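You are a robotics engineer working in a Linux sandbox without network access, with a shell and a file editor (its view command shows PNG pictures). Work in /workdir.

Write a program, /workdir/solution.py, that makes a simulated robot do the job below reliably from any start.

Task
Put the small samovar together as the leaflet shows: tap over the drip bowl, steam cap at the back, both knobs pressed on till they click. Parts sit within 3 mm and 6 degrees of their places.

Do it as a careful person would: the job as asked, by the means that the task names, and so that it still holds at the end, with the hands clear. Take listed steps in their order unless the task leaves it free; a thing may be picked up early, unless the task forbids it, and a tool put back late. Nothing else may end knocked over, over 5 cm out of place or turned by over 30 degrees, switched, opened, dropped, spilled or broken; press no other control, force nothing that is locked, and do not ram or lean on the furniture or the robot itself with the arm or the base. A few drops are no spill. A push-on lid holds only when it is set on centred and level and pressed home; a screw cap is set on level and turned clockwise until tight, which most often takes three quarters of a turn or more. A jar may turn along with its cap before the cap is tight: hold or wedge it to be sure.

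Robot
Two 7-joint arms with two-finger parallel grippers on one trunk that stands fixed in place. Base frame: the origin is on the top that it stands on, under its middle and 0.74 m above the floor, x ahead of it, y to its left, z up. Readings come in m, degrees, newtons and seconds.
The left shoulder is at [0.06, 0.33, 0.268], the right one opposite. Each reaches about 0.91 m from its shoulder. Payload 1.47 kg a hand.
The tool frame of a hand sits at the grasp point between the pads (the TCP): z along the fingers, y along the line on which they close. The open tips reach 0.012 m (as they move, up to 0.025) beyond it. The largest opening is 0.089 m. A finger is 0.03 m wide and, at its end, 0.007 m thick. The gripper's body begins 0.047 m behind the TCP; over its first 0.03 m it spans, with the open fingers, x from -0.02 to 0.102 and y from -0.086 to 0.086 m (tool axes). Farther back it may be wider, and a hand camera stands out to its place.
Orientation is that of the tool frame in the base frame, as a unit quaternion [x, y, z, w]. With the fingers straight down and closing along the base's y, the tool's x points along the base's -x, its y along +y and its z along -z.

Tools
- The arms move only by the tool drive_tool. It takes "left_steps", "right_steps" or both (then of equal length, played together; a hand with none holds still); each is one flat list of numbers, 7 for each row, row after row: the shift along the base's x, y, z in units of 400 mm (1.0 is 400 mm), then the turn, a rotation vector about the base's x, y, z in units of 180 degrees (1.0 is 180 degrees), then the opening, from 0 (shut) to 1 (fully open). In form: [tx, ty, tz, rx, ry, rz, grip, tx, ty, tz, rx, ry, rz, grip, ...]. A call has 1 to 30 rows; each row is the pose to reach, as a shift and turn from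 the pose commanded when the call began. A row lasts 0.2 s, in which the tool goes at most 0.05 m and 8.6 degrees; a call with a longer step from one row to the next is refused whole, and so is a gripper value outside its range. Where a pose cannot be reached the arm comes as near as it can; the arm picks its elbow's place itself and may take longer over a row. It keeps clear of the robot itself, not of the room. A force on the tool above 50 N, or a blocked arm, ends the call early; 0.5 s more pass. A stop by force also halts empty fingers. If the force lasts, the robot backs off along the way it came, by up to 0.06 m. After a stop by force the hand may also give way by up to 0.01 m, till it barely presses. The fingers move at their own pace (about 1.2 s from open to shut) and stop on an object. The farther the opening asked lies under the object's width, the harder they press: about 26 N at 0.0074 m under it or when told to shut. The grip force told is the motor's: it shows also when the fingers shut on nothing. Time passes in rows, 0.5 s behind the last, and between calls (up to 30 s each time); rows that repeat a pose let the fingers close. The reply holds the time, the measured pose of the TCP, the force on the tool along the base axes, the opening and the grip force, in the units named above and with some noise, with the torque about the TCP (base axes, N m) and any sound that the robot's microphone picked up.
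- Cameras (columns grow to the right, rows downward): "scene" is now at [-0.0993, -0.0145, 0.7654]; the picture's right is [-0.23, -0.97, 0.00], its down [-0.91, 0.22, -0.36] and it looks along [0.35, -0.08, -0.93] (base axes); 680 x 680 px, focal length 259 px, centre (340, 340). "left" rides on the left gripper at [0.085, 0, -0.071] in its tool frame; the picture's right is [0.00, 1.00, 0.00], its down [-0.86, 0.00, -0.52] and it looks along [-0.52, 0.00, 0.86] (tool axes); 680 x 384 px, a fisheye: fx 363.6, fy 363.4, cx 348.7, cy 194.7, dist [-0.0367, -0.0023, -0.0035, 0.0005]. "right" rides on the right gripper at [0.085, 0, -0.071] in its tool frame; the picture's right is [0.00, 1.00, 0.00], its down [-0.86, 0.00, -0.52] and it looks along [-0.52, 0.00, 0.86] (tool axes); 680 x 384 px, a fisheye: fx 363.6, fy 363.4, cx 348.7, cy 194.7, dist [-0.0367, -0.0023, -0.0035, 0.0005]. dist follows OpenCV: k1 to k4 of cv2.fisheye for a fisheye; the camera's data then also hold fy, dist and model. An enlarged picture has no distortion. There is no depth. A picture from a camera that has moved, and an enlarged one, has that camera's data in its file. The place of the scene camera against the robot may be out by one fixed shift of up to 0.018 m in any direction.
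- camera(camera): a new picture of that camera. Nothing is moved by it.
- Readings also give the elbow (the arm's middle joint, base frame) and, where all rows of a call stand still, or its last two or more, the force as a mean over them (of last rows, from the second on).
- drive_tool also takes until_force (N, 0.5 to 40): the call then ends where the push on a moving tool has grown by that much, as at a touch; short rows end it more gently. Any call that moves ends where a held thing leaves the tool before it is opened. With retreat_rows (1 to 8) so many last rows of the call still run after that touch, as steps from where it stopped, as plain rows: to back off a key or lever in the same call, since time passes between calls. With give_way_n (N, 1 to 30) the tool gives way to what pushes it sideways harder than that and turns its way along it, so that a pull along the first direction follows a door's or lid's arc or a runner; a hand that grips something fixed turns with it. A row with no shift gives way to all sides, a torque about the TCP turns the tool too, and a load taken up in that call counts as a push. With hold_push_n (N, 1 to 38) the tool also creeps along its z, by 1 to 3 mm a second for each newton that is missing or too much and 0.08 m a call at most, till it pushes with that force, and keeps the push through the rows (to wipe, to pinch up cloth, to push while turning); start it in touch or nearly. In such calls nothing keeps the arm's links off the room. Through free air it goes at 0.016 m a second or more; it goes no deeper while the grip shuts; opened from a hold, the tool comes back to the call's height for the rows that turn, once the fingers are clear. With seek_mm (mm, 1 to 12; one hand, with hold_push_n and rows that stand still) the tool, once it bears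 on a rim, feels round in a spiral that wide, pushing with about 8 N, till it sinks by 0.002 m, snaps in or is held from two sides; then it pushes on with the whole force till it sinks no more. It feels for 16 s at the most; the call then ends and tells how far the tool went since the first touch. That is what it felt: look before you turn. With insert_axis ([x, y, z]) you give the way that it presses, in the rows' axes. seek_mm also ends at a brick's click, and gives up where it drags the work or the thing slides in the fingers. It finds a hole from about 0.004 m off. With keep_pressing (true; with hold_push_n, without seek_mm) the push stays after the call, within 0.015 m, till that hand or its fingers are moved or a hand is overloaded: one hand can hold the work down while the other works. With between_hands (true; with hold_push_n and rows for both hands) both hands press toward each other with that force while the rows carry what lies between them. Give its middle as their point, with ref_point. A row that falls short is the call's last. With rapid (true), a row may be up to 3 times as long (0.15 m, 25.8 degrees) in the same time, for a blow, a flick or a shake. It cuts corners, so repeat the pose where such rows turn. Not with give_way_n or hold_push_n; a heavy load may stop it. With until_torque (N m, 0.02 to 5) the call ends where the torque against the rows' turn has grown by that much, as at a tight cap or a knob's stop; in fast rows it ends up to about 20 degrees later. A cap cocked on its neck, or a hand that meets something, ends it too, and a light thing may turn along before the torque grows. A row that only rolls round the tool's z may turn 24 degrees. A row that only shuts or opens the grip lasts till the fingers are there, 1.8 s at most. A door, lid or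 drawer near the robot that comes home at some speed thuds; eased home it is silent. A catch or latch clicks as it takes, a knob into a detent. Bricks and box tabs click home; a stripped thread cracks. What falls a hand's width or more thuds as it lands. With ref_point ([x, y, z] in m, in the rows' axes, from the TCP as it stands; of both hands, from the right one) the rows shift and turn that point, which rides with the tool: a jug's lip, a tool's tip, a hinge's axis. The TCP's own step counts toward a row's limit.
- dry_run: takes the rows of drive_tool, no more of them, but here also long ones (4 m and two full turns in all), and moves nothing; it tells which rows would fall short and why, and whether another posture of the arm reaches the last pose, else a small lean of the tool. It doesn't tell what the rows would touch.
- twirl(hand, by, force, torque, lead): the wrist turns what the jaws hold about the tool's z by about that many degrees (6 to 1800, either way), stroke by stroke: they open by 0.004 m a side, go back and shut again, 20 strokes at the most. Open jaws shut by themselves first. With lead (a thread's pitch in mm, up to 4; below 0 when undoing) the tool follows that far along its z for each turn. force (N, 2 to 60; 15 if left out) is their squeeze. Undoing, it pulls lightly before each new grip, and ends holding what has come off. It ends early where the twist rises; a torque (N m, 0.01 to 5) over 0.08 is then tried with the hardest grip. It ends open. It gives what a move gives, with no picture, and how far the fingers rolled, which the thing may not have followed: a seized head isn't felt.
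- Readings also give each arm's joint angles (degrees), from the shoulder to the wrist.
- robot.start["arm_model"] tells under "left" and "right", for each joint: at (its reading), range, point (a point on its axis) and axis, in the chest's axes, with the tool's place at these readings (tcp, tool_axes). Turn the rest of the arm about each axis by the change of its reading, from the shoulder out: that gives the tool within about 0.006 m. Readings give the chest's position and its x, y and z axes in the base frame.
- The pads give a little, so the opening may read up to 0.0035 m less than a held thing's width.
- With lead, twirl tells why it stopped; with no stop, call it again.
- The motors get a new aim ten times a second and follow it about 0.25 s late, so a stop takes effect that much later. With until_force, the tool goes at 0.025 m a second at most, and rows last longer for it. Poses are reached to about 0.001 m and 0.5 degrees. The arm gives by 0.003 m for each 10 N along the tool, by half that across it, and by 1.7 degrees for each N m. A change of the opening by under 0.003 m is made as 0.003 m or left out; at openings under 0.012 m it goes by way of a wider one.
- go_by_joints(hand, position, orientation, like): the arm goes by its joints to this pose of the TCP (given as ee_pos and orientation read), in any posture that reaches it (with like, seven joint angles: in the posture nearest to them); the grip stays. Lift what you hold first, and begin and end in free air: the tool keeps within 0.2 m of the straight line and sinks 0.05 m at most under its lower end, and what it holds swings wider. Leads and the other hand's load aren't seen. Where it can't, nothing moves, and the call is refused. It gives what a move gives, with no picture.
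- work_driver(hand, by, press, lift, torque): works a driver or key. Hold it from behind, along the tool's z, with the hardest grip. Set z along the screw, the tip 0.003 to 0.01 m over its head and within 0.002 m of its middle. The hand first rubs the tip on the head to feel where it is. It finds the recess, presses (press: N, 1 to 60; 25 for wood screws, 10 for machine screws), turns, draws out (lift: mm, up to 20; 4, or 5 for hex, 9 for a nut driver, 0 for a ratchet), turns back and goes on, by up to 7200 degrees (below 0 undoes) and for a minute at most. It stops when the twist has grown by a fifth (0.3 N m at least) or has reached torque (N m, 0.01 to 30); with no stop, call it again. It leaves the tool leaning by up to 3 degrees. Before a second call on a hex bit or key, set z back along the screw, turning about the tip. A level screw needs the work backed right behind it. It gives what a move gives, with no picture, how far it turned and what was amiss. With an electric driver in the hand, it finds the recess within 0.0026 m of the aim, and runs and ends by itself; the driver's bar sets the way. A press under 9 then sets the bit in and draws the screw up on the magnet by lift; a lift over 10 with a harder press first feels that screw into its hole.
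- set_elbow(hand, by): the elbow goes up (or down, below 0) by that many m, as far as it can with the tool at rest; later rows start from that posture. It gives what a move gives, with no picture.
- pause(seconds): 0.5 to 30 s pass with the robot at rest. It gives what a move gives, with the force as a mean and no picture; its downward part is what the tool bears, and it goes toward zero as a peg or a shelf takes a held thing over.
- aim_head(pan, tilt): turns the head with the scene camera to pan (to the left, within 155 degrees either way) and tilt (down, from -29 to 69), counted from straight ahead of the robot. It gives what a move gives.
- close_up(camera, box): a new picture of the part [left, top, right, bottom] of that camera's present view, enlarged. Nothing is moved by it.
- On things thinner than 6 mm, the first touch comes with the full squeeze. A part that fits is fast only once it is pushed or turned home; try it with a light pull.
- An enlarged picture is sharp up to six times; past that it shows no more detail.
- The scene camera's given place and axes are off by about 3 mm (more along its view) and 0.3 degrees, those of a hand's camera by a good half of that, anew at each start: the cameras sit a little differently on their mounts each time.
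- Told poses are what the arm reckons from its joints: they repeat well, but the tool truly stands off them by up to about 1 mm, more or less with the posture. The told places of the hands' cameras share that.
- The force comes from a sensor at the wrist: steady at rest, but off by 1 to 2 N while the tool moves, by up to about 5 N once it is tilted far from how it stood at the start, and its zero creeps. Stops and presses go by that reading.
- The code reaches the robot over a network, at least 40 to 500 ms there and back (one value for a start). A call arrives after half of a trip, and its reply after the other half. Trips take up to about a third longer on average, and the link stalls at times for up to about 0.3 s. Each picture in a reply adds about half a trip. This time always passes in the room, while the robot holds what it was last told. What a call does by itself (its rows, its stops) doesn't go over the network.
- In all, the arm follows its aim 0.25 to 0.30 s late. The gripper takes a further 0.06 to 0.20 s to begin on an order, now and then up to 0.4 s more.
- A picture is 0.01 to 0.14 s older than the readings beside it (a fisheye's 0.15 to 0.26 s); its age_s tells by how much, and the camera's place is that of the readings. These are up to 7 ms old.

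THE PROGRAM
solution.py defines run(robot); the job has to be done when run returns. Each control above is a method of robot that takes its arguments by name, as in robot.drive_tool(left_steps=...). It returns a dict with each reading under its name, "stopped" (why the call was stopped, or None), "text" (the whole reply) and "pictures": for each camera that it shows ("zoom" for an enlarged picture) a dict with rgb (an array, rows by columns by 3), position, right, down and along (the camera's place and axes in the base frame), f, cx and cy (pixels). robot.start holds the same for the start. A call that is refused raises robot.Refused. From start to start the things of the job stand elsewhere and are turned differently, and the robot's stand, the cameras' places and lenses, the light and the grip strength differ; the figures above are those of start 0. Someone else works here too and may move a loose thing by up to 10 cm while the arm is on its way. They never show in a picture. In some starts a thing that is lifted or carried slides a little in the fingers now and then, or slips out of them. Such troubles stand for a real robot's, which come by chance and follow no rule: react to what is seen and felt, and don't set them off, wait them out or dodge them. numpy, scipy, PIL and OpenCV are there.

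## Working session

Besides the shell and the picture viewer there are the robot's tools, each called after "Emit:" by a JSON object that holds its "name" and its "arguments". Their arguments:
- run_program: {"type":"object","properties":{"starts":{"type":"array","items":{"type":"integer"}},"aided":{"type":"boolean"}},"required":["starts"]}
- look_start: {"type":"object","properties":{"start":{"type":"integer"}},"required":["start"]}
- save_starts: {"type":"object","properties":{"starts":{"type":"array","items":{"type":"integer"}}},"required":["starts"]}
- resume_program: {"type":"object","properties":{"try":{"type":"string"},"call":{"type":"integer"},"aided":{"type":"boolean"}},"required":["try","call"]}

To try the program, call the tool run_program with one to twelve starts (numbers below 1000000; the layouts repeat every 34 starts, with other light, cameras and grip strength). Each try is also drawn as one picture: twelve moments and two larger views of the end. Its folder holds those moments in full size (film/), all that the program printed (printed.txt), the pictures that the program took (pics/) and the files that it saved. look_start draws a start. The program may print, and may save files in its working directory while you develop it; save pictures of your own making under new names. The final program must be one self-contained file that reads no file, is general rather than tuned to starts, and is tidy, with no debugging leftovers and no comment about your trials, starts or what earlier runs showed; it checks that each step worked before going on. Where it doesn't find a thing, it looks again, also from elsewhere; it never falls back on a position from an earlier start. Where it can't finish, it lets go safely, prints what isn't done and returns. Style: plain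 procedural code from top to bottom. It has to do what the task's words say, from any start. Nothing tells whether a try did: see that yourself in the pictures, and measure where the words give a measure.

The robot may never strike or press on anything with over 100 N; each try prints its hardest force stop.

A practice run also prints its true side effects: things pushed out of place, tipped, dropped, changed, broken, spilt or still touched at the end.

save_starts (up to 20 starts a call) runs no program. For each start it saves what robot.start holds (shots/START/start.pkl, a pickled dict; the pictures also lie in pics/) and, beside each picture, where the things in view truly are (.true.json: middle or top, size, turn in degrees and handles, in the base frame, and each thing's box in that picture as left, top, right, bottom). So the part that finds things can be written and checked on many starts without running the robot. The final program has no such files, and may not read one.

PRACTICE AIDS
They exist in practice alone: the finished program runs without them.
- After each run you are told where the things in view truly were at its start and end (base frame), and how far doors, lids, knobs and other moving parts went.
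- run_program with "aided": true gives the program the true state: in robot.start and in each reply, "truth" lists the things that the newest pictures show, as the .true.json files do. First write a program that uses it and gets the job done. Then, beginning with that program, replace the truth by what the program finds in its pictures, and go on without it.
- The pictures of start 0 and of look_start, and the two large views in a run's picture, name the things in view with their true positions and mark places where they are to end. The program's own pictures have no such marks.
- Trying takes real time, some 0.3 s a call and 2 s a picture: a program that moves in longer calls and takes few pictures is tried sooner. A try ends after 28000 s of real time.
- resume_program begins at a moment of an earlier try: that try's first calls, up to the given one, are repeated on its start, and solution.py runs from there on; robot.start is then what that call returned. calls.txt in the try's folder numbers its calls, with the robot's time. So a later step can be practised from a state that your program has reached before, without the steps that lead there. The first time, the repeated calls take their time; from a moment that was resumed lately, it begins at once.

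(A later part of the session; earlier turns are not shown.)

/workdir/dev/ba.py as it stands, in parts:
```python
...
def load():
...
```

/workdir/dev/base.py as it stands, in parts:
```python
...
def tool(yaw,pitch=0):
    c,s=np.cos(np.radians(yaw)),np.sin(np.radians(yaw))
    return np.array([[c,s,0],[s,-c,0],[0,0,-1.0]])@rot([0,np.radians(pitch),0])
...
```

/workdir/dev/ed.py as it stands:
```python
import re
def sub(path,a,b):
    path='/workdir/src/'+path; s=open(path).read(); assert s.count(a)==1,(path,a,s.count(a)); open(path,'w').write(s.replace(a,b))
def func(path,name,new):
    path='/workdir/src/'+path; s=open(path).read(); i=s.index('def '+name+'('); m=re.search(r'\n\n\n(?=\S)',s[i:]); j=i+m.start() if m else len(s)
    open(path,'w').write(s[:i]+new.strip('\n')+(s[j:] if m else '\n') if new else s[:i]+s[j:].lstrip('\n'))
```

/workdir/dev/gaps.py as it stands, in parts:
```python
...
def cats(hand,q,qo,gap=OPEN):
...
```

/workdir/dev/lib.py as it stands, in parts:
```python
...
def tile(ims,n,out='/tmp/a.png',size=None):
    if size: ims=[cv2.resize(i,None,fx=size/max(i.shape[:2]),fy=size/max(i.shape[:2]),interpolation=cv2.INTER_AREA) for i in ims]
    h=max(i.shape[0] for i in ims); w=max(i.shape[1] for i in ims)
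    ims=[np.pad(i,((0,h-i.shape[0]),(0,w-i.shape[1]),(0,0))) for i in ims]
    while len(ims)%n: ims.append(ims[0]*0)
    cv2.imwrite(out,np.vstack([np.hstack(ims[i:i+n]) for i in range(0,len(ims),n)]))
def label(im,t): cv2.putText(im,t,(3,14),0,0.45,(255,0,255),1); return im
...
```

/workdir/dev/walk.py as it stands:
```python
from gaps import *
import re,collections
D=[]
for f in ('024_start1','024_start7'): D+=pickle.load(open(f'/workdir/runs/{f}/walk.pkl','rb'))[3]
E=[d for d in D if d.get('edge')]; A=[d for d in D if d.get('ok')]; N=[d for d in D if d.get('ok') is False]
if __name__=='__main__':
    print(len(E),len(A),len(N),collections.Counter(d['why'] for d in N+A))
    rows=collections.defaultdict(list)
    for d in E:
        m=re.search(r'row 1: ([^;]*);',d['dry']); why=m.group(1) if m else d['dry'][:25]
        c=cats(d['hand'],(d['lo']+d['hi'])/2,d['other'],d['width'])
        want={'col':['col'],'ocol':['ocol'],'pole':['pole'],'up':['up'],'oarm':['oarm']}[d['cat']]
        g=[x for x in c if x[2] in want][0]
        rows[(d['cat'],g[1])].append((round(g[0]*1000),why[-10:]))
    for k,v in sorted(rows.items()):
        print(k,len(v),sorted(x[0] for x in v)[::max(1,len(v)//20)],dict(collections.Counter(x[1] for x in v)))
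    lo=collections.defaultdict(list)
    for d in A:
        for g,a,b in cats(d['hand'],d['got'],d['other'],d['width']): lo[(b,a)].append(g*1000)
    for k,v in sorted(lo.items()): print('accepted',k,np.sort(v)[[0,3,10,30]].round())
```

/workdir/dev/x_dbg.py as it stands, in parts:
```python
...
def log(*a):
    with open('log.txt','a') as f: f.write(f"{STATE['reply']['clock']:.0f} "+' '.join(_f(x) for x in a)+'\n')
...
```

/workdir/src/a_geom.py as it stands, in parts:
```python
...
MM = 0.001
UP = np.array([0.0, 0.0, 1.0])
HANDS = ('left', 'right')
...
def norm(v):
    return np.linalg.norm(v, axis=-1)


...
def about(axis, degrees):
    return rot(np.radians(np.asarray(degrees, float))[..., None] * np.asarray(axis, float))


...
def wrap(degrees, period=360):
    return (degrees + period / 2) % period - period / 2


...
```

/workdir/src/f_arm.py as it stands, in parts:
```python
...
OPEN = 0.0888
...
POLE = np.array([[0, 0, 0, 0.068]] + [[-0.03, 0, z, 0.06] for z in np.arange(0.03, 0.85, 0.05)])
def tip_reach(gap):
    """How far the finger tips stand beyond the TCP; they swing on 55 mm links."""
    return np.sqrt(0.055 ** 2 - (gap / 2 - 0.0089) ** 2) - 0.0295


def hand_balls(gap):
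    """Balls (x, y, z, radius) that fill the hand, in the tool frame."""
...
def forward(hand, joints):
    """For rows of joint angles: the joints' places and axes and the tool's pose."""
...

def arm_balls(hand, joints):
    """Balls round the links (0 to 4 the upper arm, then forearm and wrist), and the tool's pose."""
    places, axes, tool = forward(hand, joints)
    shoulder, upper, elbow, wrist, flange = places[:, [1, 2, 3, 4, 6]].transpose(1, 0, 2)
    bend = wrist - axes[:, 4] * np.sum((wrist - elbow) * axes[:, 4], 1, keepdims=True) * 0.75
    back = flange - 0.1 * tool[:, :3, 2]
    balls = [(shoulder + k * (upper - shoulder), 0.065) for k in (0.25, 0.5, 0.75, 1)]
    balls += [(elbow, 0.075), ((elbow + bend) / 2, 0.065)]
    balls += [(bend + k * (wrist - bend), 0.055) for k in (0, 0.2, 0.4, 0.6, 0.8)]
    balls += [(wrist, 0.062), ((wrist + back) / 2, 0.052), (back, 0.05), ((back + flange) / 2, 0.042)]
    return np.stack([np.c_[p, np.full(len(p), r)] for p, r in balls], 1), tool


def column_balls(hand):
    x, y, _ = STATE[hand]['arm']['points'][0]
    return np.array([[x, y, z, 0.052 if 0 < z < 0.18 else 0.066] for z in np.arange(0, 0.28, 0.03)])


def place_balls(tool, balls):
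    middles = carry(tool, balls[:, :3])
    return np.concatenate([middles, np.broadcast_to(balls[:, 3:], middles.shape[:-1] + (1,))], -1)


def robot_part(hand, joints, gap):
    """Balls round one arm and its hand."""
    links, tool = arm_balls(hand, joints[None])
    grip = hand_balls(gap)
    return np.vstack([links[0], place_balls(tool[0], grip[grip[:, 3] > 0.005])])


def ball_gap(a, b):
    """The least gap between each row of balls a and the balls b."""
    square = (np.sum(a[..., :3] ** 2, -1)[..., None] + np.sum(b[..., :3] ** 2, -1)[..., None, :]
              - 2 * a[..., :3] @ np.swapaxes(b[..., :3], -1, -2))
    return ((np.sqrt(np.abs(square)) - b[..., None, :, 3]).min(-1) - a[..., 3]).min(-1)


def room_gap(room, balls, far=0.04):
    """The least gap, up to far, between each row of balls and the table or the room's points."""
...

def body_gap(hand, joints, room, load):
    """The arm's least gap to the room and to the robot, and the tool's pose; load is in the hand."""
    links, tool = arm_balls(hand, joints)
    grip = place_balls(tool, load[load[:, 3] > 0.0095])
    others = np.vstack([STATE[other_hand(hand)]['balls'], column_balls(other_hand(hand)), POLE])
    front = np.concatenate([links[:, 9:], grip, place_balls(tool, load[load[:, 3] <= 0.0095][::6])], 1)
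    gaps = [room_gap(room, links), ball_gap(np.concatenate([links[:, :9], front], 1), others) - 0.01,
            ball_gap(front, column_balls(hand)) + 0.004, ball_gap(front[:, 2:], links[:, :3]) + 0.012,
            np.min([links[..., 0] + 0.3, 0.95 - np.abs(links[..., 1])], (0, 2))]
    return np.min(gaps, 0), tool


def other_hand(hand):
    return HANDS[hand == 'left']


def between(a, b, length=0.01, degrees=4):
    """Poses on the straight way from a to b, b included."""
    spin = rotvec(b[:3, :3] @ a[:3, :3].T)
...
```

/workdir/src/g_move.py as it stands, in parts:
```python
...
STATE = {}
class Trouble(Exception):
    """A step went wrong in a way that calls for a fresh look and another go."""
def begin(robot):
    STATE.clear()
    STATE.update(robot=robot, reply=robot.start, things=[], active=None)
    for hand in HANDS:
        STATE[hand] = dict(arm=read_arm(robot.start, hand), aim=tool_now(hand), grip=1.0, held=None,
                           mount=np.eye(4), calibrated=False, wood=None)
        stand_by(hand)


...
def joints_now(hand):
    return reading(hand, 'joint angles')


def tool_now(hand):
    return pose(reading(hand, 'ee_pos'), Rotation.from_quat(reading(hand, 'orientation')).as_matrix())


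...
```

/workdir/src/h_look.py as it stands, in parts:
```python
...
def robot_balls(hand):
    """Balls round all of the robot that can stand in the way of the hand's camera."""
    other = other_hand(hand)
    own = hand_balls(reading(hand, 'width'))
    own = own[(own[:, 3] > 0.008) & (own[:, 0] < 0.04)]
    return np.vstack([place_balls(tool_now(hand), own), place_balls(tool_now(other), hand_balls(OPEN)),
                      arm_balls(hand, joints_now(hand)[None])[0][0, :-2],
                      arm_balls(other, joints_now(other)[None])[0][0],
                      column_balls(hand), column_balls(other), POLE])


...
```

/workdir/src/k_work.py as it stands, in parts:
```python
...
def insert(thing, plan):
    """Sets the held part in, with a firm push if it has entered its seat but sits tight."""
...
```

```bash
cd /workdir/dev; export OMP_NUM_THREADS=1 OPENBLAS_NUM_THREADS=1; cat > walk2.py <<'EOF'
from walk import *
for d in N:
    c=cats(d['hand'],d['q'],d['other'],d['width'])
    c=[x for x in c if x[2]!='pole']
    if c[0][0]>0.04: print(d['hand'][0],d['frm'].round(),d['q'].round(),[(round(g*1000),a,b) for g,a,b in c[:2]],forward(d['hand'],d['q'][None])[2][0,:3,3].round(2))
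print()
rows=[]
for d in E:
    if d['cat'] not in('col','ocol'): continue
    h=d['hand']; q=(d['lo']+d['hi'])/2; links,tool=arm_balls(h,q[None]); hb=hand_balls(d['width']); B=np.vstack([links[0,6:],place_balls(tool[0],hb)])
    col=column_balls(h if d['cat']=='col' else other_hand(h)); g=ball_gap(B[:,None],col); i=g.argmin(); rel=B[i,:3]-col[0,:3]
    j1=(q if d['cat']=='col' else d['other'])[0]; az=np.degrees(np.arctan2(rel[1],rel[0]))
    rows.append((round(rel[2]*1000),round((norm(rel[:2])-B[i,3])*1000),round(az),round(wrap(az+j1,360)),d['cat'][0],round(float(d['width'])*1000),f'L{i+6}' if i<9 else tuple((hb[i-9]*1000).round().astype(int).tolist())))
for r in sorted(rows,key=lambda r:r[0]): print(*r,end=' | ')
EOF
python walk2.py
```

```text
r [-24. -58.  -2. 141.   3.  90. -27.] [-49. -79.   3. 136. -11.  87.  -9.] [(180, 'fing', 'col'), (192, 'body', 'col')] [ 0.15 -0.48  0.48]
l [  2. -86.  22. 163.  39.  92.  84.] [ -9. -95.  20. 165.  45. 106.  40.] [(53, 'body', 'col'), (69, 'fing', 'col')] [0.16 0.16 0.25]
l [-151.  -20. -144.  124.  -61.   26.  -11.] [-151.  -11. -133.  117.  -43.   37.  -18.] [(48, 'wrist', 'oarm'), (49, 'cam', 'oarm')] [ 0.26 -0.22  0.22]
r [ 53.  56.  17.  33.  22.  97. 116.] [ 56.  62.  23.  35.  27.  88. 104.] [(49, 'fing', 'ocol'), (89, 'body', 'ocol')] [0.21 0.36 0.23]
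l [ -9. -33.  21. 135.  21. 119.  58.] [ -8. -36.  26. 139.  20. 122.  53.] [(43, 'fing', 'col'), (72, 'body', 'col')] [0.14 0.22 0.29]
l [ 34. -41.  17. 154.  12.  77. -63.] [ 46. -48.  29. 151.  24. 112. -40.] [(40, 'fing', 'col'), (70, 'body', 'col')] [0.01 0.21 0.23]
r [ 25.  23.  39.  83. -22.  87.  78.] [ 51.  57.  53.  45. -32.  97.  86.] [(84, 'fing', 'ocol'), (90, 'body', 'ocol')] [0.23 0.29 0.21]
r [ 15. -58.  51. 170.  48.  67. 168.] [ 14. -58.  51. 171.  45.  66. 160.] [(42, 'cam', 'col'), (52, 'fore', 'col')] [ 0.17 -0.15  0.1 ]
r [ 15. -58.  51. 170.  48.  67. 168.] [ 11. -61.  51. 172.  46.  61. 166.] [(48, 'fore', 'col'), (51, 'wrist', 'col')] [ 0.21 -0.15  0.11]
r [ 15. -58.  51. 170.  48.  67. 168.] [ 13. -60.  51. 171.  47.  64. 167.] [(52, 'fore', 'col'), (55, 'wrist', 'col')] [ 0.19 -0.15  0.1 ]
r [ 15. -58.  51. 170.  48.  67. 168.] [ 14. -59.  51. 171.  47.  65. 168.] [(54, 'fore', 'col'), (56, 'cam', 'col')] [ 0.18 -0.14  0.1 ]
r [ 15. -58.  51. 170.  48.  67. 168.] [ 18. -58.  62. 174.  48.  56. 167.] [(40, 'fore', 'col'), (43, 'wrist', 'col')] [ 0.19 -0.15  0.08]
r [ 15. -58.  51. 170.  48.  67. 168.] [ 17. -58.  57. 172.  48.  62. 168.] [(48, 'fore', 'col'), (51, 'wrist', 'col')] [ 0.18 -0.15  0.09]
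r [ 15. -58.  51. 170.  48.  67. 168.] [ 16. -58.  54. 171.  48.  64. 168.] [(52, 'fore', 'col'), (54, 'cam', 'col')] [ 0.17 -0.14  0.09]
r [ 15. -58.  51. 170.  48.  67. 168.] [ 16. -58.  53. 171.  48.  66. 168.] [(54, 'fore', 'col'), (55, 'cam', 'col')] [ 0.17 -0.14  0.1 ]
r [  5. -50.  39. 165.  33.  80.  35.] [ 15. -58.  54. 153.  33. 106.  41.] [(55, 'body', 'col'), (62, 'fing', 'col')] [ 0.05 -0.17  0.17]
r [ 26.  15.  30. 102.  -6. 101. 171.] [ 17.   4.  12.  83.  11. 111. 139.] [(94, 'fing', 'oarm'), (110, 'body', 'oarm')] [ 0.4  -0.09  0.4 ]
l [ -46.   58.  114.  118.  -24.  116. -135.] [ -81.   62.  137.  141.  -29.  136. -172.] [(49, 'fing', 'up'), (51, 'body', 'col')] [0.21 0.35 0.29]
r [  2.   1.  58. 138.  29.  34. 133.] [  5.  36.  75. 126.  33.   7. 146.] [(40, 'fing', 'ocol'), (58, 'body', 'ocol')] [0.18 0.26 0.19]
l [ 52.  49.  31.  55. -10.  88.  72.] [ 51.  34.  29.  83.   0.  80. 109.] [(76, 'fing', 'ocol'), (78, 'body', 'ocol')] [ 0.17 -0.21  0.18]
r [-149.  -58. -133.   72.  -94.  -34.  124.] [-142.  -46. -151.   80. -118.  -43.  119.] [(42, 'fing', 'ocol'), (64, 'body', 'ocol')] [0.2  0.31 0.25]
r [-118.  -79.   38.  135.   49.  139.  118.] [-125.  -89.   25.  131.   47.  175.  130.] [(53, 'fing', 'up'), (80, 'body', 'up')] [ 0.29 -0.21  0.37]
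l [-19. -56.  34. 151.  24. 109.  84.] [-20. -56.  35. 150.  22. 109.  84.] [(45, 'fing', 'col'), (53, 'body', 'col')] [0.16 0.23 0.23]
r [ -8. -80. -30. 168. -31. 110.  14.] [  1. -78. -27. 164. -37. 118.  79.] [(45, 'body', 'col'), (57, 'fing', 'col')] [ 0.08 -0.47  0.21]

55 67 97 15 c 60 (-12, -34, 18, 4) | 63 86 -13 -34 c 30 (-12, 19, 22, 4) | 68 87 -10 1 c 88 (-12, 48, 9, 4) | 69 81 28 22 c 30 (12, 19, 22, 4) | 69 79 -60 -131 o 30 (-12, 19, 22, 4) | 76 69 -72 -52 c 89 (-12, -48, 9, 4) | 80 87 -8 48 c 30 (-12, -18, 22, 4) | 84 67 96 9 c 30 (12, -19, 22, 4) | 91 73 52 15 o 30 (-12, -18, 22, 4) | 93 84 -56 -44 c 88 (-12, 48, 9, 4) | 94 83 -6 -1 c 30 (-12, -19, 22, 4) | 97 70 112 23 c 60 (-12, -34, 18, 4) | 97 74 1 2 c 30 (-12, -19, 22, 4) | 99 79 26 27 c 30 (-12, 19, 22, 4) | 99 72 -10 -80 o 60 (-12, -34, 18, 4) | 108 75 -28 -35 c 88 (-12, 48, 9, 4) | 113 69 -41 -25 c 88 (-12, 48, 9, 4) | 114 71 15 39 c 89 (-12, 48, 9, 4) | 115 71 -9 25 c 60 (12, 33, 18, 4) | 118 72 17 78 c 60 (-12, 34, 18, 4) | 118 71 -97 -68 c 60 (-12, 33, 18, 4) | 119 79 -3 10 c 60 (-12, 34, 18, 4) | 124 71 -3 42 c 88 (12, -48, 9, 4) | 126 71 -21 -22 c 60 (-12, -34, 18, 4) | 130 71 6 -6 c 60 (-12, -34, 18, 4) | 132 66 -93 -123 c 30 (-12, -18, 22, 4) | 145 68 53 163 c 89 (0, -74, -51, 9) | 146 79 10 21 c 60 (0, 68, -58, 10) | 147 75 -33 -71 c 89 (-12, -48, 9, 4) | 148 76 1 39 c 30 (3, -24, 10, 5) | 150 77 -11 5 c 89 (-12, 48, 9, 4) | 154 78 -4 35 c 30 (-12, 18, 22, 4) | 155 75 -31 32 c 60 (12, -34, 18, 4) | 155 72 -58 -95 c 89 (-12, 48, 9, 4) | 156 81 4 -66 o 60 (-12, 34, 18, 4) | 157 93 6 60 c 30 (0, -58, -49, 10) | 158 75 -31 15 c 30 (12, -18, 22, 4) | 159 83 -21 -2 c 88 (0, -74, -51, 9) | 162 85 35 -25 o 30 L11 | 167 62 115 38 c 60 (-12, -34, 18, 4) | 168 72 -36 -81 c 30 (0, 18, 22, 4) | 172 64 -94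 -165 c 30 (0, 18, 22, 4) | 174 94 -47 -15 c 60 (91, 0, -81, 20) | 176 82 4 3 c 88 (-7, -52, -32, 8) | 176 85 13 34 c 60 (0, -68, -58, 10) | 181 76 -89 -73 c 30 (-12, -19, 16, 4) | 183 111 69 84 c 89 (91, 0, -81, 20) | 188 71 -15 -31 c 89 (-12, -48, 9, 4) | 188 76 -50 -76 c 30 (-6, 37, -61, 16) | 191 62 7 78 c 30 (-12, 19, 22, 4) | 192 73 -6 -22 c 30 (-12, -19, 22, 4) | 196 71 2 1 c 89 (-12, -48, 9, 4) | 199 73 -39 -42 c 30 (-12, 19, 22, 4) | 199 75 -24 -3 c 89 (91, 0, -81, 20) | 203 79 55 39 c 60 (-6, -37, -61, 16) | 207 82 -48 -43 c 89 (-12, -48, -2, 4) | 210 73 -69 -111 c 30 (6, -18, 22, 4) | 215 89 31 83 c 60 (91, 0, -81, 20) | 217 88 -13 17 c 60 (-6, -37, -61, 16) | 217 63 -61 -34 c 30 (-12, 18, 22, 4) | 219 68 -54 -24 c 30 (-12, 19, 22, 4) | 222 113 -46 -66 c 30 (12, -18, 22, 4) | 228 68 -9 39 c 60 (12, -33, 18, 4) | 230 97 64 75 c 30 (6, 18, 22, 4) | 232 67 108 28 c 30 (-12, 19, 22, 4) | 236 78 -61 -28 c 30 (0, -58, -49, 10) | 238 90 -17 5 c 30 (-6, -37, -61, 16) | 239 118 4 -66 o 60 (-12, 34, 18, 4) | 239 74 -62 -74 c 30 (-12, -19, 22, 4) | 247 69 -69 -59 c 30 (12, -18, 22, 4) | 247 76 -94 -129 c 30 (12, 18, 22, 4) | 256 67 33 -3 c 30 (-12, -19, 22, 4) | 256 81 -17 -10 c 30 (-12, 19, 22, 4) | 257 75 -48 -70 c 60 (0, -68, -58, 10) | 257 75 74 119 c 89 (-12, -48, 9, 4) | 257 76 -7 26 c 30 (-12, 18, 22, 4) | 259 85 55 73 c 89 (12, -48, 9, 4) | 260 81 44 56 c 30 (-12, 19, 22, 4) | 260 87 -6 -40 c 60 (12, -34, 18, 4) | 263 78 -75 65 c 60 (12, -34, 18, 4) | 263 79 -3 55 c 30 (-12, 19, 22, 4) | 263 87 5 7 c 30 (-6, 37, -61, 16) | 263 83 -7 -11 c 30 (-6, 37, -61, 16) | 263 92 67 91 c 89 (12, 48, 9, 4) | 265 76 50 19 c 30 (12, 19, 22, 4) | 269 80 -40 -49 c 30 (0, -58, -49, 10) | 269 78 -57 -59 c 88 (0, -78, -67, 10) | 271 80 -18 6 c 30 (-12, -19, 22, 4) | 272 82 49 47 c 30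 (-3, 24, 10, 5) | 273 82 -56 -63 c 30 (-3, -24, 10, 5) | 274 77 -19 31 c 88 (12, 48, -2, 4) | 276 72 -24 96 c 60 (12, -34, 18, 4) | 280 74 66 67 c 88 (0, -78, -66, 10) | 280 79 -46 -53 c 30 (-12, -19, 22, 4) | 280 81 19 44 c 30 (-3, 24, 10, 5) | 281 78 -68 -102 c 60 (0, -68, -58, 10) | 281 78 -55 -53 c 89 (12, -48, 9, 4) | 282 88 -34 -37 c 60 (-3, -39, 6, 5) | 282 81 41 41 c 89 (-12, -48, 9, 4) | 283 78 -35 -36 c 30 (-12, -19, 22, 4) | 283 112 -54 -62 c 30 (12, -19, 22, 4) | 284 69 -16 2 c 60 (12, -34, 18, 4) | 284 77 29 40 c 60 (3, 39, 6, 5) | 286 61 -3 -23 c 30 (-12, -19, 22, 4) | 289 89 60 67 c 60 (-12, 34, 18, 4) | 290 79 -49 -35 c 60 (0, -68, -58, 10) | 291 74 42 24 c 30 (12, -18, 22, 4) | 293 77 16 -15 c 60 (0, -60, -43, 9) | 294 92 49 43 c 60 (12, 34, 18, 4) | 294 82 -72 -41 c 30 (12, -19, 22, 4) | 299 72 -71 -108 c 30 (-12, 19, 22, 4) | 299 75 38 34 c 60 (12, 34, 18, 4) | 300 69 -65 -59 c 60 (12, -34, 18, 4) | 303 65 5 29 c 88 (12, -48, 9, 4) | 305 67 -10 19 c 88 (91, 0, -81, 20) | 310 77 60 61 c 60 (-12, 34, 18, 4) | 316 93 -20 -47 c 30 (13, -37, -61, 16) | 317 50 -66 -93 c 89 (-12, -48, 9, 4) | 318 51 31 75 c 60 (-12, -34, 18, 4) | 319 48 36 105 c 30 (12, 19, 22, 4) | 338 87 86 44 c 30 L10 | 346 71 -13 -13 c 60 L10 | 351 68 -74 -45 c 60 L10 | 357 63 13 9 c 60 L10 | 362 68 -42 -55 c 30 L10 | 370 90 89 104 c 89 L10 | 371 57 9 37 c 30 L10 | 372 89 88 103 c 89 L10 | 375 57 -41 -63 c 30 L10 | 381 57 75 76 c 30 L10 | 385 37 -41 -66 c 30 L10 | 406 1 32 15 c 60 L10 | 
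```

```bash
cd /workdir/dev; export OMP_NUM_THREADS=1 OPENBLAS_NUM_THREADS=1; cat > walk3.py <<'EOF'
from walk import *
# envelope of accepted balls round each shoulder, in link-1 frame
ims=[]
for owner in HANDS:
  for zl,zh in((0.0,0.1),(0.1,0.17),(0.17,0.23),(0.23,0.31)):
    im=np.full((400,400,3),255,np.uint8); S=1200
    def put(B,j1,colour,fill):
        rel=(B[:,:3]-column_balls(owner)[0,:3])@about(UP,-j1)
        for p,r in zip(rel,B[:,3]):
            dz=max(zl-p[2],p[2]-zh,0)
            if dz<r and norm(p[:2])<0.22: cv2.circle(im,(int(200+p[0]*S),int(200-p[1]*S)),max(1,int(np.sqrt(r*r-dz*dz)*S)),colour,fill)
    for d in A:
        h=d['hand']; links,tool=arm_balls(h,d['got'][None]); B=np.vstack([links[0,11:],place_balls(tool[0],hand_balls(d['width']))])
        put(B,(d['got'] if h==owner else d['other'])[0],(200,200,200),-1)
    for d in E:
        if d['cat'] not in('col','ocol') or (d['hand']==owner)!=(d['cat']=='col'): continue
        h=d['hand']; q=(d['lo']+d['hi'])/2; links,tool=arm_balls(h,q[None]); B=np.vstack([links[0,6:],place_balls(tool[0],hand_balls(d['width']))])
        i=ball_gap(B[:,None],column_balls(owner)).argmin()
        if i>=5: put(B[i:i+1],(q if h==owner else d['other'])[0],(0,0,255),2)
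    for r in(0.066,0.1): cv2.circle(im,(200,200),int(r*S),(0,150,0),1)
    ims.append(label(im,f'{owner} z {zl}-{zh}'))
tile(ims,4)
EOF
python walk3.py
```

```text
(no output)
```

View /tmp/a.png

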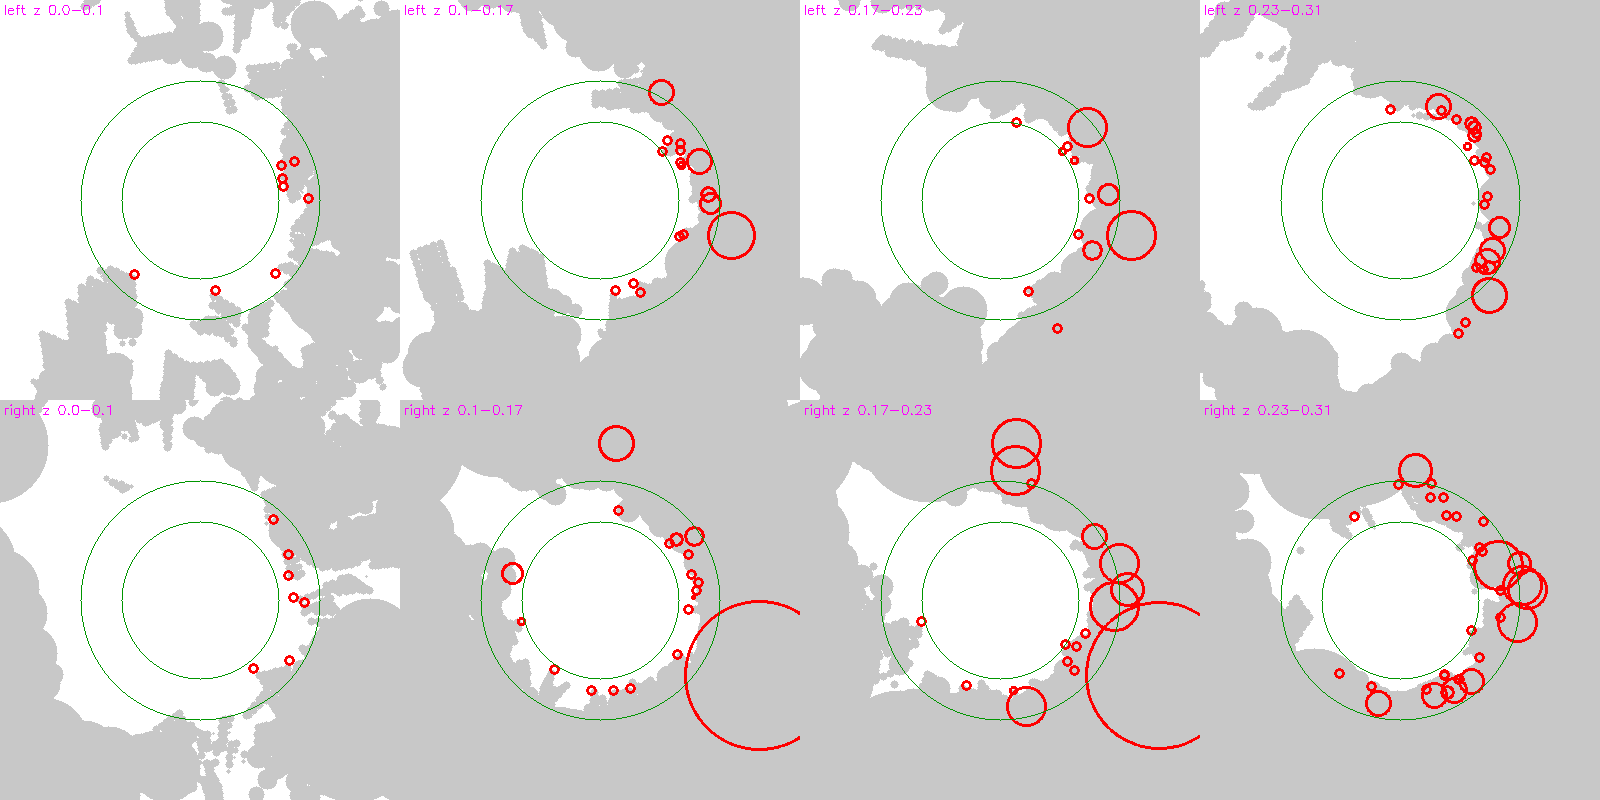

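```bash
cd /workdir/dev; export OMP_NUM_THREADS=1 OPENBLAS_NUM_THREADS=1; cat > walk3.py <<'EOF'
from walk import *
def local(B,owner,j1):
    s=1 if owner=='left' else -1
    return np.c_[((B[:,:3]-column_balls(owner)[0,:3])*[1,s,1])@about(UP,-j1),B[:,3]]
def moving(h,q,w,first):
    links,tool=arm_balls(h,q[None]); return np.vstack([links[0,first:],place_balls(tool[0],hand_balls(w))])
if __name__=='__main__':
  ims=[]; AB=[]; EB=[]
  for d in A:
    for owner in HANDS:
        B=local(moving(d['hand'],d['got'],d['width'],8),owner,(d['got'] if d['hand']==owner else d['other'])[0]); AB.append(B[norm(B[:,:2])<.22])
  AB=np.vstack(AB)
  for d in E:
    if d['cat'] not in('col','ocol'): continue
    h=d['hand']; owner=h if d['cat']=='col' else other_hand(h); q=(d['lo']+d['hi'])/2; B=moving(h,q,d['width'],8)
    i=ball_gap(B[:,None],column_balls(owner)).argmin(); EB.append(local(B[i:i+1],owner,(q if h==owner else d['other'])[0]))
  EB=np.vstack(EB); S=1200
  for zl,zh in((0.1,0.15),(0.15,.19),(0.19,0.23),(0.23,0.27),(.27,.31),(.31,.35)):
    im=np.full((400,400,3),255,np.uint8)
    for B,colour,fill in((AB,(200,200,200),-1),(EB,(0,0,255),2)):
        dz=np.maximum(0,np.maximum(zl-B[:,2],B[:,2]-zh)); k=dz<B[:,3]
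        for p,r in zip(B[k],np.sqrt(B[k,3]**2-dz[k]**2)): cv2.circle(im,(int(200+p[0]*S),int(200-p[1]*S)),max(1,int(r*S)),colour,fill)
    for r in(0.066,0.1): cv2.circle(im,(200,200),int(r*S),(0,150,0),1)
    ims.append(label(im,f'z {zl}-{zh}'))
  tile(ims,3)
EOF
python walk3.py
```

```text
(no output)
```

View /tmp/a.png

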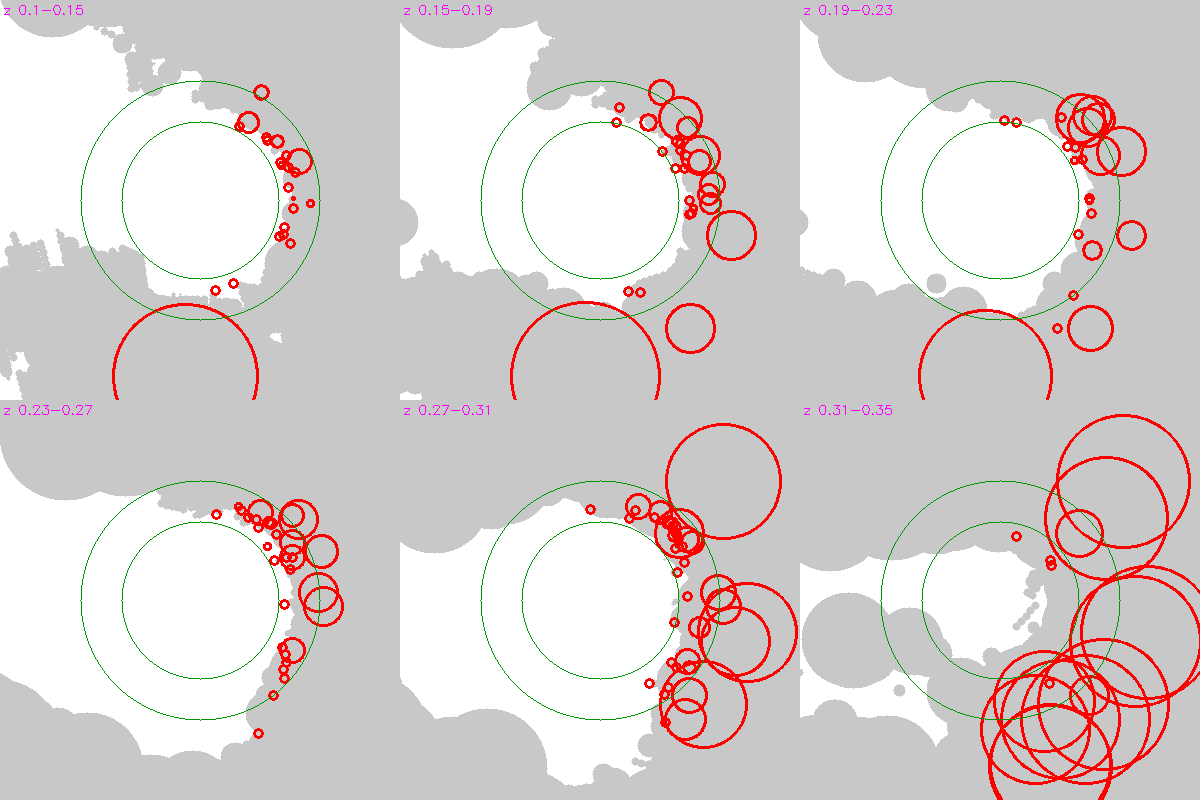

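```bash
cd /workdir/dev; export OMP_NUM_THREADS=1 OPENBLAS_NUM_THREADS=1; cat > walk4.py <<'EOF'
from walk import *
# ball = A + t (B - A) + s * side * axis[j]; points: 0 base,1 shoulder,2 upper,3 elbow,4 bend,5 wrist,6 back,7 flange ; (A,B,t,axis,s,r,group)
BALLS=[(0,1,t,1,0,r,0) for t,r in((0,.066),(.15,.06),(.3,.06),(.45,.06),(.6,.06),(.75,.062),(.9,.066),(1,.066))]
BALLS+=[(0,1,1,1,.04,.06,0),(0,1,1,1,.08,.055,0),(0,1,1,1,-.02,.05,0)]
BALLS+=[(1,2,.25,1,.06,.055,1),(1,2,.25,1,0,.05,1),(1,2,.5,1,.02,.055,1),(1,2,.75,1,0,.055,1),(1,2,1,3,0,.06,1)]
BALLS+=[(3,4,0,3,.03,.06,2),(3,4,0,3,-.03,.06,2),(3,4,.5,3,.03,.055,2),(3,4,.5,3,-.03,.055,2)]
BALLS+=[(4,5,t,3,0,.055,3) for t in(0,.2,.4)]+[(4,5,t,5,0,.055,3) for t in(.6,.8)]
BALLS+=[(5,6,0,5,.02,.055,4),(5,6,0,5,-.02,.055,4),(5,6,.5,5,0,.052,4),(5,6,1,5,0,.05,4),(6,7,.5,5,0,.042,4)]
BA,BB,BT,BX,S0,R0,G=map(np.array,zip(*BALLS))
def base(hand,Q):
    places,axes,tool=forward(hand,Q); sh,up,el,wr,fl=places[:,[1,2,3,4,6]].transpose(1,0,2)
    bend=wr-axes[:,4]*np.sum((wr-el)*axes[:,4],1,keepdims=True)*.75; back=fl-.1*tool[:,:3,2]
    P=np.stack([sh*[1,1,0],sh,up,el,bend,wr,back,fl],1); side=-1 if hand=='left' else 1
    return P[:,BA]+BT[:,None]*(P[:,BB]-P[:,BA]),axes[:,BX]*side,tool
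def hb(w):
    b=hand_balls(w); k=(b[:,3]>.005)|((np.abs(b[:,0])>.011)&(b[:,2]>tip_reach(w)-.005)); b=b[k]
    return b,np.where(b[:,0]>.04,2,np.where(b[:,3]<.008,0,1))
nb=len(BALLS); nh=len(hb(.03)[0])
def sample(d,q):
    h=d['hand']; out=[]
    for hand,qq,w in((h,q,d['width']),(other_hand(h),d['other'],d['owidth'])):
        P,X,tool=base(hand,qq[None]); b,c=hb(w); b=place_balls(tool[0],b)
        out.append((np.vstack([P[0],b[:,:3]]),np.vstack([X[0],np.zeros((nh,3))]),np.r_[np.zeros(nb),b[:,3]],np.r_[np.arange(nb),nb+c]))
    out.append((POLE[:,:3],POLE[:,:3]*0,POLE[:,3],np.full(len(POLE),nb+3)))
    P,X,R,I=(np.concatenate(v) for v in zip(*out)); n=nb+nh; g=np.r_[G,np.full(nh,5)]
    gap=norm(P[:n,None]-P)-(R+np.r_[R0,0,0,0,0][I])[:n,None]-(R+np.r_[R0,0,0,0,0][I])
    ok=np.ones(gap.shape,bool); ok[:,:n]=g[:,None]-g>=3; ok[g==0,n:]=False
    i,j=np.nonzero(ok&(gap<max(0.045,gap[ok].min()+.05)))
    k=np.argsort(gap[i,j])[:150]; i,j=i[k],j[k]
    return np.c_[P[i]-P[j],X[i],X[j],R[i]+R[j],I[i],I[j],(j>=n)&(j<2*n)&(g[np.minimum(np.maximum(j-n,0),n-1)]>0)]
def pack(L): return np.vstack(L),np.repeat(np.arange(len(L)),[len(x) for x in L]),len(L)
def gaps(T,s,r,m):
    M,own,n=T; i,j=M[:,10].astype(int),M[:,11].astype(int); v=M[:,:3]+s[i,None]*M[:,3:6]-s[j,None]*M[:,6:9]; dist=norm(v)
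    g=dist-M[:,9]-r[i]-r[j]-m*M[:,12]; o=np.lexsort((g,own)); first=o[np.r_[True,np.diff(own[o])>0]]
    u=v[first]/dist[first,None]; return g[first],i[first],j[first],np.sum(u*M[first,3:6],1),-np.sum(u*M[first,6:9],1),M[first,12]
if __name__=='__main__':
    extra=[dict(hand=h,q=np.array(q,float),other=np.array(o,float),width=OPEN,owidth=OPEN) for h,q,o in [('left',[61,18.8,11,97,-3.8,65,-45],[-65,-28,-10.8,121,-4.9,86,5.4]),('left',[54,-44,-38,171,146,-51,-118],[-60,-28,-14.7,121,-6.8,87,7.6]),('right',[-24,-66.5,47,172,46,72,-47],[-68,-28,-9,121,-4.1,86,4.7]),('left',[12,-83,58,169,58,89,-45],[-60,-28,-14.6,121,-6.8,87,7.6])]]
    NN=N+extra*3
    TA=pack([sample(d,d['got']) for d in A]); TN=pack([sample(d,d['q']) for d in NN])
    s0=np.r_[S0,0,0,0,0]; r0=np.r_[R0,0,0,0,0]; s,r,m=s0.copy(),r0.copy(),0.
    for it in range(400):
        ds=(s-s0)*150; dr=(r-r0)*150; dm=m*150
        for T,sign,w in((TA,-1,1),(TN,1,4)):
            g,i,j,a,b,c=gaps(T,s,r,m); e=sign*g+0.002; k=w*sign*np.clip(e/0.006,0,1)*(e<0.05)
            np.add.at(ds,i,k*a); np.add.at(ds,j,k*b); np.add.at(dr,i,-k); np.add.at(dr,j,-k); dm-=np.sum(k*c)
        lr=0.0008*(1-it/420); s-=lr*np.clip(ds/8,-1,1); r-=lr*np.clip(dr/8,-1,1); m-=lr*np.clip(dm/8,-1,1)
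    for b,ss,rr in zip(BALLS,s,r): print(b[:4],round(b[4]*1000),round(b[5]*1000),'->',round(ss*1000),round(rr*1000))
    print('fing,body,cam,pole',(r[nb:]*1000).round(),'other',m)
    ga=gaps(TA,s,r,m)[0]*1000; gn,i,j=gaps(TN,s,r,m)[:3]; gn=gn*1000
    print('accepted',np.percentile(ga,[0,.1,1,2,5]),'refused',np.percentile(gn,[50,80,90,95,98,100]))
    for k in np.argsort(-gn)[:22]: print(round(gn[k]),i[k],j[k],NN[k]['hand'][0],NN[k].get('frm',np.zeros(1)).round(),NN[k]['q'].round())
EOF
python walk4.py
```

```text
(0, 1, 0, 1) 0 66 -> 0 66
(0, 1, 0.15, 1) 0 60 -> 0 60
(0, 1, 0.3, 1) 0 60 -> -4 76
(0, 1, 0.45, 1) 0 60 -> -2 68
(0, 1, 0.6, 1) 0 60 -> 2 69
(0, 1, 0.75, 1) 0 62 -> 0 62
(0, 1, 0.9, 1) 0 66 -> 1 72
(0, 1, 1, 1) 0 66 -> -9 67
(0, 1, 1, 1) 40 60 -> 46 60
(0, 1, 1, 1) 80 55 -> 87 53
(0, 1, 1, 1) -20 50 -> -20 50
(1, 2, 0.25, 1) 60 55 -> 60 55
(1, 2, 0.25, 1) 0 50 -> 0 50
(1, 2, 0.5, 1) 20 55 -> -3 73
(1, 2, 0.75, 1) 0 55 -> 0 55
(1, 2, 1, 3) 0 60 -> -3 53
(3, 4, 0, 3) 30 60 -> 32 61
(3, 4, 0, 3) -30 60 -> -25 54
(3, 4, 0.5, 3) 30 55 -> 26 51
(3, 4, 0.5, 3) -30 55 -> -30 55
(4, 5, 0, 3) 0 55 -> 0 55
(4, 5, 0.2, 3) 0 55 -> 0 55
(4, 5, 0.4, 3) 0 55 -> 0 55
(4, 5, 0.6, 5) 0 55 -> 0 55
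(4, 5, 0.8, 5) 0 55 -> -7 67
(5, 6, 0, 5) 20 55 -> 17 49
(5, 6, 0, 5) -20 55 -> -35 64
(5, 6, 0.5, 5) 0 52 -> 0 52
(5, 6, 1, 5) 0 50 -> 2 46
(6, 7, 0.5, 5) 0 42 -> 0 41
fing,body,cam,pole [ 6.  9.  5. -9.] other -0.002963587589207841
accepted [-31.361  -13.9442  -5.9666  -3.7364   0.2779] refused [-6.749  -0.8773  1.344   7.171  10.572  85.3418]
85 30 31 r [ 26.  15.  30. 102.  -6. 101. 171.] [ 17.   4.  12.  83.  11. 111. 139.]
28 31 7 r [ -8. -80. -30. 168. -31. 110.  14.] [  1. -78. -27. 164. -37. 118.  79.]
16 32 31 r [ 21. -37.  24. 133.  20.  84. -51.] [ 20. -37.  25. 133.  23.  83. -54.]
13 32 31 r [ 21. -37.  24. 133.  20.  84. -51.] [ 20. -37.  25. 133.  26.  82. -55.]
13 31 9 r [ 25.  23.  39.  83. -22.  87.  78.] [ 51.  57.  53.  45. -32.  97.  86.]
12 31 30 l [ 62. -31. -19. 156. -12.  52. 106.] [ 63. -30. -18. 156. -12.  50. 109.]
12 30 31 r [  3. -31.  36. 120.   8.  98.  20.] [  7. -31.  34. 123.  36.  87.  21.]
11 30 9 l [ 34. -41.  17. 154.  12.  77. -63.] [ 46. -48.  29. 151.  24. 112. -40.]
11 30 31 r [ 25.  13.  23.  90.  22. 110.  48.] [ 27.  12.  21.  91.  23. 112.  46.]
10 31 32 l [ 38. -21.  -7. 140.   8.  50. 112.] [ 63. -33.  -2. 134.   2.  34. 122.]
10 31 30 r [ 15. -14.  23. 134.  44.  53.  41.] [ 16. -15.  24. 136.  41.  52.  41.]
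9 32 31 r [ 19. -45.  23. 133.  -6.  98. -33.] [ 20. -35.  25. 133.  30.  80. -59.]
9 31 6 r [ 27. -32.   3. 162. -27. 113.  47.] [ 31. -31.   3. 164. -28. 115.  47.]
8 30 31 r [ 25.  14.  22.  88.  20. 108.  49.] [ 27.  11.  21.  92.  24. 113.  46.]
8 16 33 r [-24. -58.  -2. 141.   3.  90. -27.] [-49. -79.   3. 136. -11.  87.  -9.]
8 31 32 l [ 16.  -4.  34. 108.   5.  77.  -3.] [ 22.  -5.  31. 109.   6.  78.  -5.]
8 31 30 l [40. 41. 15. 85. 37. 83. 41.] [42. 41. 14. 85. 40. 83. 39.]
7 31 6 r [ 20. -38.   2. 161. -28. 114.  35.] [ 23. -39.   1. 163. -28. 115.  36.]
7 32 31 r [ 53. -29. -20. 117. -10.  92. -62.] [ 54. -31.  -4. 139.   2.  51. -80.]
7 31 6 r [  1. -63. -41. 150.  23. 106.   2.] [  2. -53. -44. 164.  22. 110. -23.]
5 31 32 l [  8.  -2.  27. 108.   2.  71.  12.] [ 23.  -5.  31. 109.   6.  79.  -8.]
5 26 31 r [ 10.  -0.  30. 126. 115.  36.  24.] [  6.  -0.  34. 126. 116.  36.  25.]
```

```bash
cd /workdir/dev; export OMP_NUM_THREADS=1 OPENBLAS_NUM_THREADS=1; cat > /tmp/e1.py <<'EOF'
import sys; sys.path.insert(0,'/workdir/dev')
from ed import *
func('f_arm.py','arm_balls','''def arm_balls(hand, joints):
    """Balls round the links, and the tool's pose: 2 at the shoulder, 7 up to the elbow, then the rest."""
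    places, axes, tool = forward(hand, joints)
    shoulder, upper, elbow, wrist, flange = places[:, [1, 2, 3, 4, 6]].transpose(1, 0, 2)
    bend = wrist - axes[:, 4] * np.sum((wrist - elbow) * axes[:, 4], 1, keepdims=True) * 0.75
    back, aside = flange - 0.1 * tool[:, :3, 2], axes * (-1 if hand == 'left' else 1)
    balls = [(shoulder + 0.046 * aside[:, 1], 0.061), (shoulder + 0.087 * aside[:, 1], 0.056)]
    balls += [(shoulder + k * (upper - shoulder) + out * aside[:, 1], radius) for k, out, radius in (
        (0.25, 0.05, 0.06), (0.5, 0, 0.07), (0.75, 0, 0.06), (1, 0, 0.06))]
    balls += [(elbow + 0.032 * aside[:, 3], 0.062), (elbow - 0.025 * aside[:, 3], 0.058),
              ((elbow + bend) / 2, 0.068)]
    balls += [(bend + k * (wrist - bend), 0.055) for k in (0, 0.2, 0.4, 0.6)]
    balls += [(bend + 0.8 * (wrist - bend), 0.062), (wrist - 0.033 * aside[:, 5], 0.06),
              (wrist + 0.015 * aside[:, 5], 0.05), ((wrist + back) / 2, 0.052), (back, 0.048),
              ((back + flange) / 2, 0.042)]
    return np.stack([np.c_[p, np.full(len(p), r)] for p, r in balls], 1), tool
''')
func('f_arm.py','column_balls','''def column_balls(hand, waist=0.066):
    x, y, _ = STATE[hand]['arm']['points'][0]
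    return np.array([[x, y, z, waist if 0 < z < 0.18 else 0.066] for z in np.arange(0, 0.28, 0.03)])
''')
func('f_arm.py','body_gap','''def body_gap(hand, joints, room, load):
    """The arm's least gap to the room and to the robot, and the tool's pose; load is in the hand.

    Joint angles that the robot has refused count as an obstacle too.
    """
    links, tool = arm_balls(hand, joints)
    small = load[:, 3] <= 0.0095
    front = np.concatenate([links[:, 9:], place_balls(tool, np.vstack([load[~small], load[small][::5]]))], 1)
    whole, other = np.concatenate([links[:, 2:9], front], 1), other_hand(hand)
    gaps = [room_gap(room, links), ball_gap(whole, POLE) - 0.002,
            ball_gap(whole, np.vstack([STATE[other]['balls'], column_balls(other)])) - 0.014,
            ball_gap(front[:, :10], column_balls(hand)) - 0.001,
            ball_gap(front[:, 10:], column_balls(hand)) - 0.009,
            ball_gap(front, links[:, :2]) - 0.003, ball_gap(front[:, 5:], links[:, 2:6]),
            np.min([links[..., 0] + 0.3, 0.95 - np.abs(links[..., 1])], (0, 2))]
    gaps += [(np.abs(joints - barred).max(1) - 5) * 2 * MM for barred in STATE[hand]['barred']]
    return np.min(gaps, 0), tool
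''')
sub('h_look.py',"column_balls(hand), column_balls(other), POLE])","column_balls(hand, 0.052), column_balls(other, 0.052), POLE])")
sub('g_move.py',"mount=np.eye(4), calibrated=False, wood=None)","mount=np.eye(4), calibrated=False, wood=None, barred=[])")
func('g_move.py','travel','''def go_joints(hand, joints):
    """One move by the joints; False if the robot refuses it."""
    goal = forward(hand, joints[None])[2][0]
    try:
        STATE['reply'] = STATE['robot'].go_by_joints(
            hand=hand, position=goal[:3, 3].tolist(), like=joints.tolist(),
            orientation=Rotation.from_matrix(goal[:3, :3]).as_quat().tolist())
    except STATE['robot'].Refused:
        log('  REFUSED', hand, joints_now(hand).round(), joints.round(), joints_now(other_hand(hand)).round())  #dbg
        return False
    if STATE['reply'].get('heard'): log('  SOUND', STATE['reply']['heard'])  #dbg
    STATE[hand]['aim'] = tool_now(hand) if STATE['reply']['stopped'] else goal
    if STATE['reply']['stopped']:
        STATE[hand]['barred'].append(joints)
        raise Trouble(f"the {hand} arm was stopped: {STATE['reply']['stopped']}")
    return True


def travel(hand, path):
    """Follows a way through joint space in short stretches; False if one of them is refused."""
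    for a, b in zip(path, path[1:]):
        stops = np.linspace(a, b, int(np.abs(b - a).max() / 45) + 2)
        for last, joints in zip(stops, stops[1:]):
            if not go_joints(hand, joints):
                for half in ((last + joints) / 2, joints):
                    if not go_joints(hand, half):
                        STATE[hand]['barred'].append(half)
                        return False
    return True
''')
EOF
python /tmp/e1.py; cat > walk5.py <<'EOF'
from walk import *
room=cKDTree(np.array([[5.,5,5]]))
def g(d,q):
    o=other_hand(d['hand']); STATE[o]['balls']=robot_part(o,d['other'],d['owidth'])
    return body_gap(d['hand'],q[None],room,hand_balls(d['width']))[0][0]*1000
extra=[dict(hand=h,q=np.array(q,float),other=np.array(o,float),width=OPEN,owidth=OPEN) for h,q,o in [('left',[61,18.8,11,97,-3.8,65,-45],[-65,-28,-10.8,121,-4.9,86,5.4]),('left',[54,-44,-38,171,146,-51,-118],[-60,-28,-14.7,121,-6.8,87,7.6]),('right',[-24,-66.5,47,172,46,72,-47],[-68,-28,-9,121,-4.1,86,4.7]),('left',[12,-83,58,169,58,89,-45],[-60,-28,-14.6,121,-6.8,87,7.6])]]
gn=np.array([g(d,d['q']) for d in N]); ga=np.array([g(d,d['got']) for d in A[::2]])
print([round(g(d,d['q'])) for d in extra]); print(np.percentile(gn,[50,80,90,95,98,100]),(gn>8).sum(),np.percentile(ga,[0,1,5,10,20]))
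for k in np.argsort(-gn)[:10]: print(round(gn[k]),N[k]['hand'],N[k]['frm'].round(),N[k]['q'].round(),[(round(a*1000),b,c) for a,b,c in cats(N[k]['hand'],N[k]['q'],N[k]['other'],N[k]['width'])[:2]])
EOF
python walk5.py
```

```text
[-21, 2, 2, -2]
[-5.5561  1.8197  5.5548  9.5704 12.4225 40.    ] 23 [-26.2088  -8.942   -2.3643   2.8298  10.5557]
40 right [-118.  -79.   38.  135.   49.  139.  118.] [-125.  -89.   25.  131.   47.  175.  130.] [(57, 'fing', 'up'), (66, 'body', 'up')]
40 right [ 26.  15.  30. 102.  -6. 101. 171.] [ 17.   4.  12.  83.  11. 111. 139.] [(94, 'fing', 'oarm'), (110, 'body', 'oarm')]
36 right [ -8. -80. -30. 168. -31. 110.  14.] [  1. -78. -27. 164. -37. 118.  79.] [(45, 'body', 'col'), (54, 'wrist', 'up')]
19 left [  68.  -62.  -67.  133.  -24.  150. -163.] [  72.  -55.  -66.  134.  -24.  157. -171.] [(15, 'fing', 'up'), (67, 'body', 'up')]
16 left [-40. -29. -35. 172.  45.  49.  80.] [-43. -29. -39. 175.  55.  53.  88.] [(17, 'wrist', 'col'), (26, 'wrist', 'up')]
14 left [ 62. -31. -19. 156. -12.  52. 106.] [ 63. -30. -18. 156. -12.  50. 109.] [(11, 'body', 'oarm'), (30, 'wrist', 'oarm')]
13 right [ 21. -37.  24. 133.  20.  84. -51.] [ 20. -37.  25. 133.  23.  83. -54.] [(27, 'cam', 'oarm'), (67, 'body', 'oarm')]
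12 right [ 20. -38.   2. 161. -28. 114.  35.] [ 23. -39.   1. 163. -28. 115.  36.] [(21, 'body', 'col'), (26, 'fing', 'col')]
11 right [ 27. -32.   3. 162. -27. 113.  47.] [ 31. -31.   3. 164. -28. 115.  47.] [(20, 'body', 'col'), (23, 'fing', 'col')]
11 left [ -40.   60. -109.  160.   61.  144.  -49.] [ -49.   73. -117.  156.   36.  172.  -56.] [(11, 'body', 'up'), (13, 'fing', 'up')]
```

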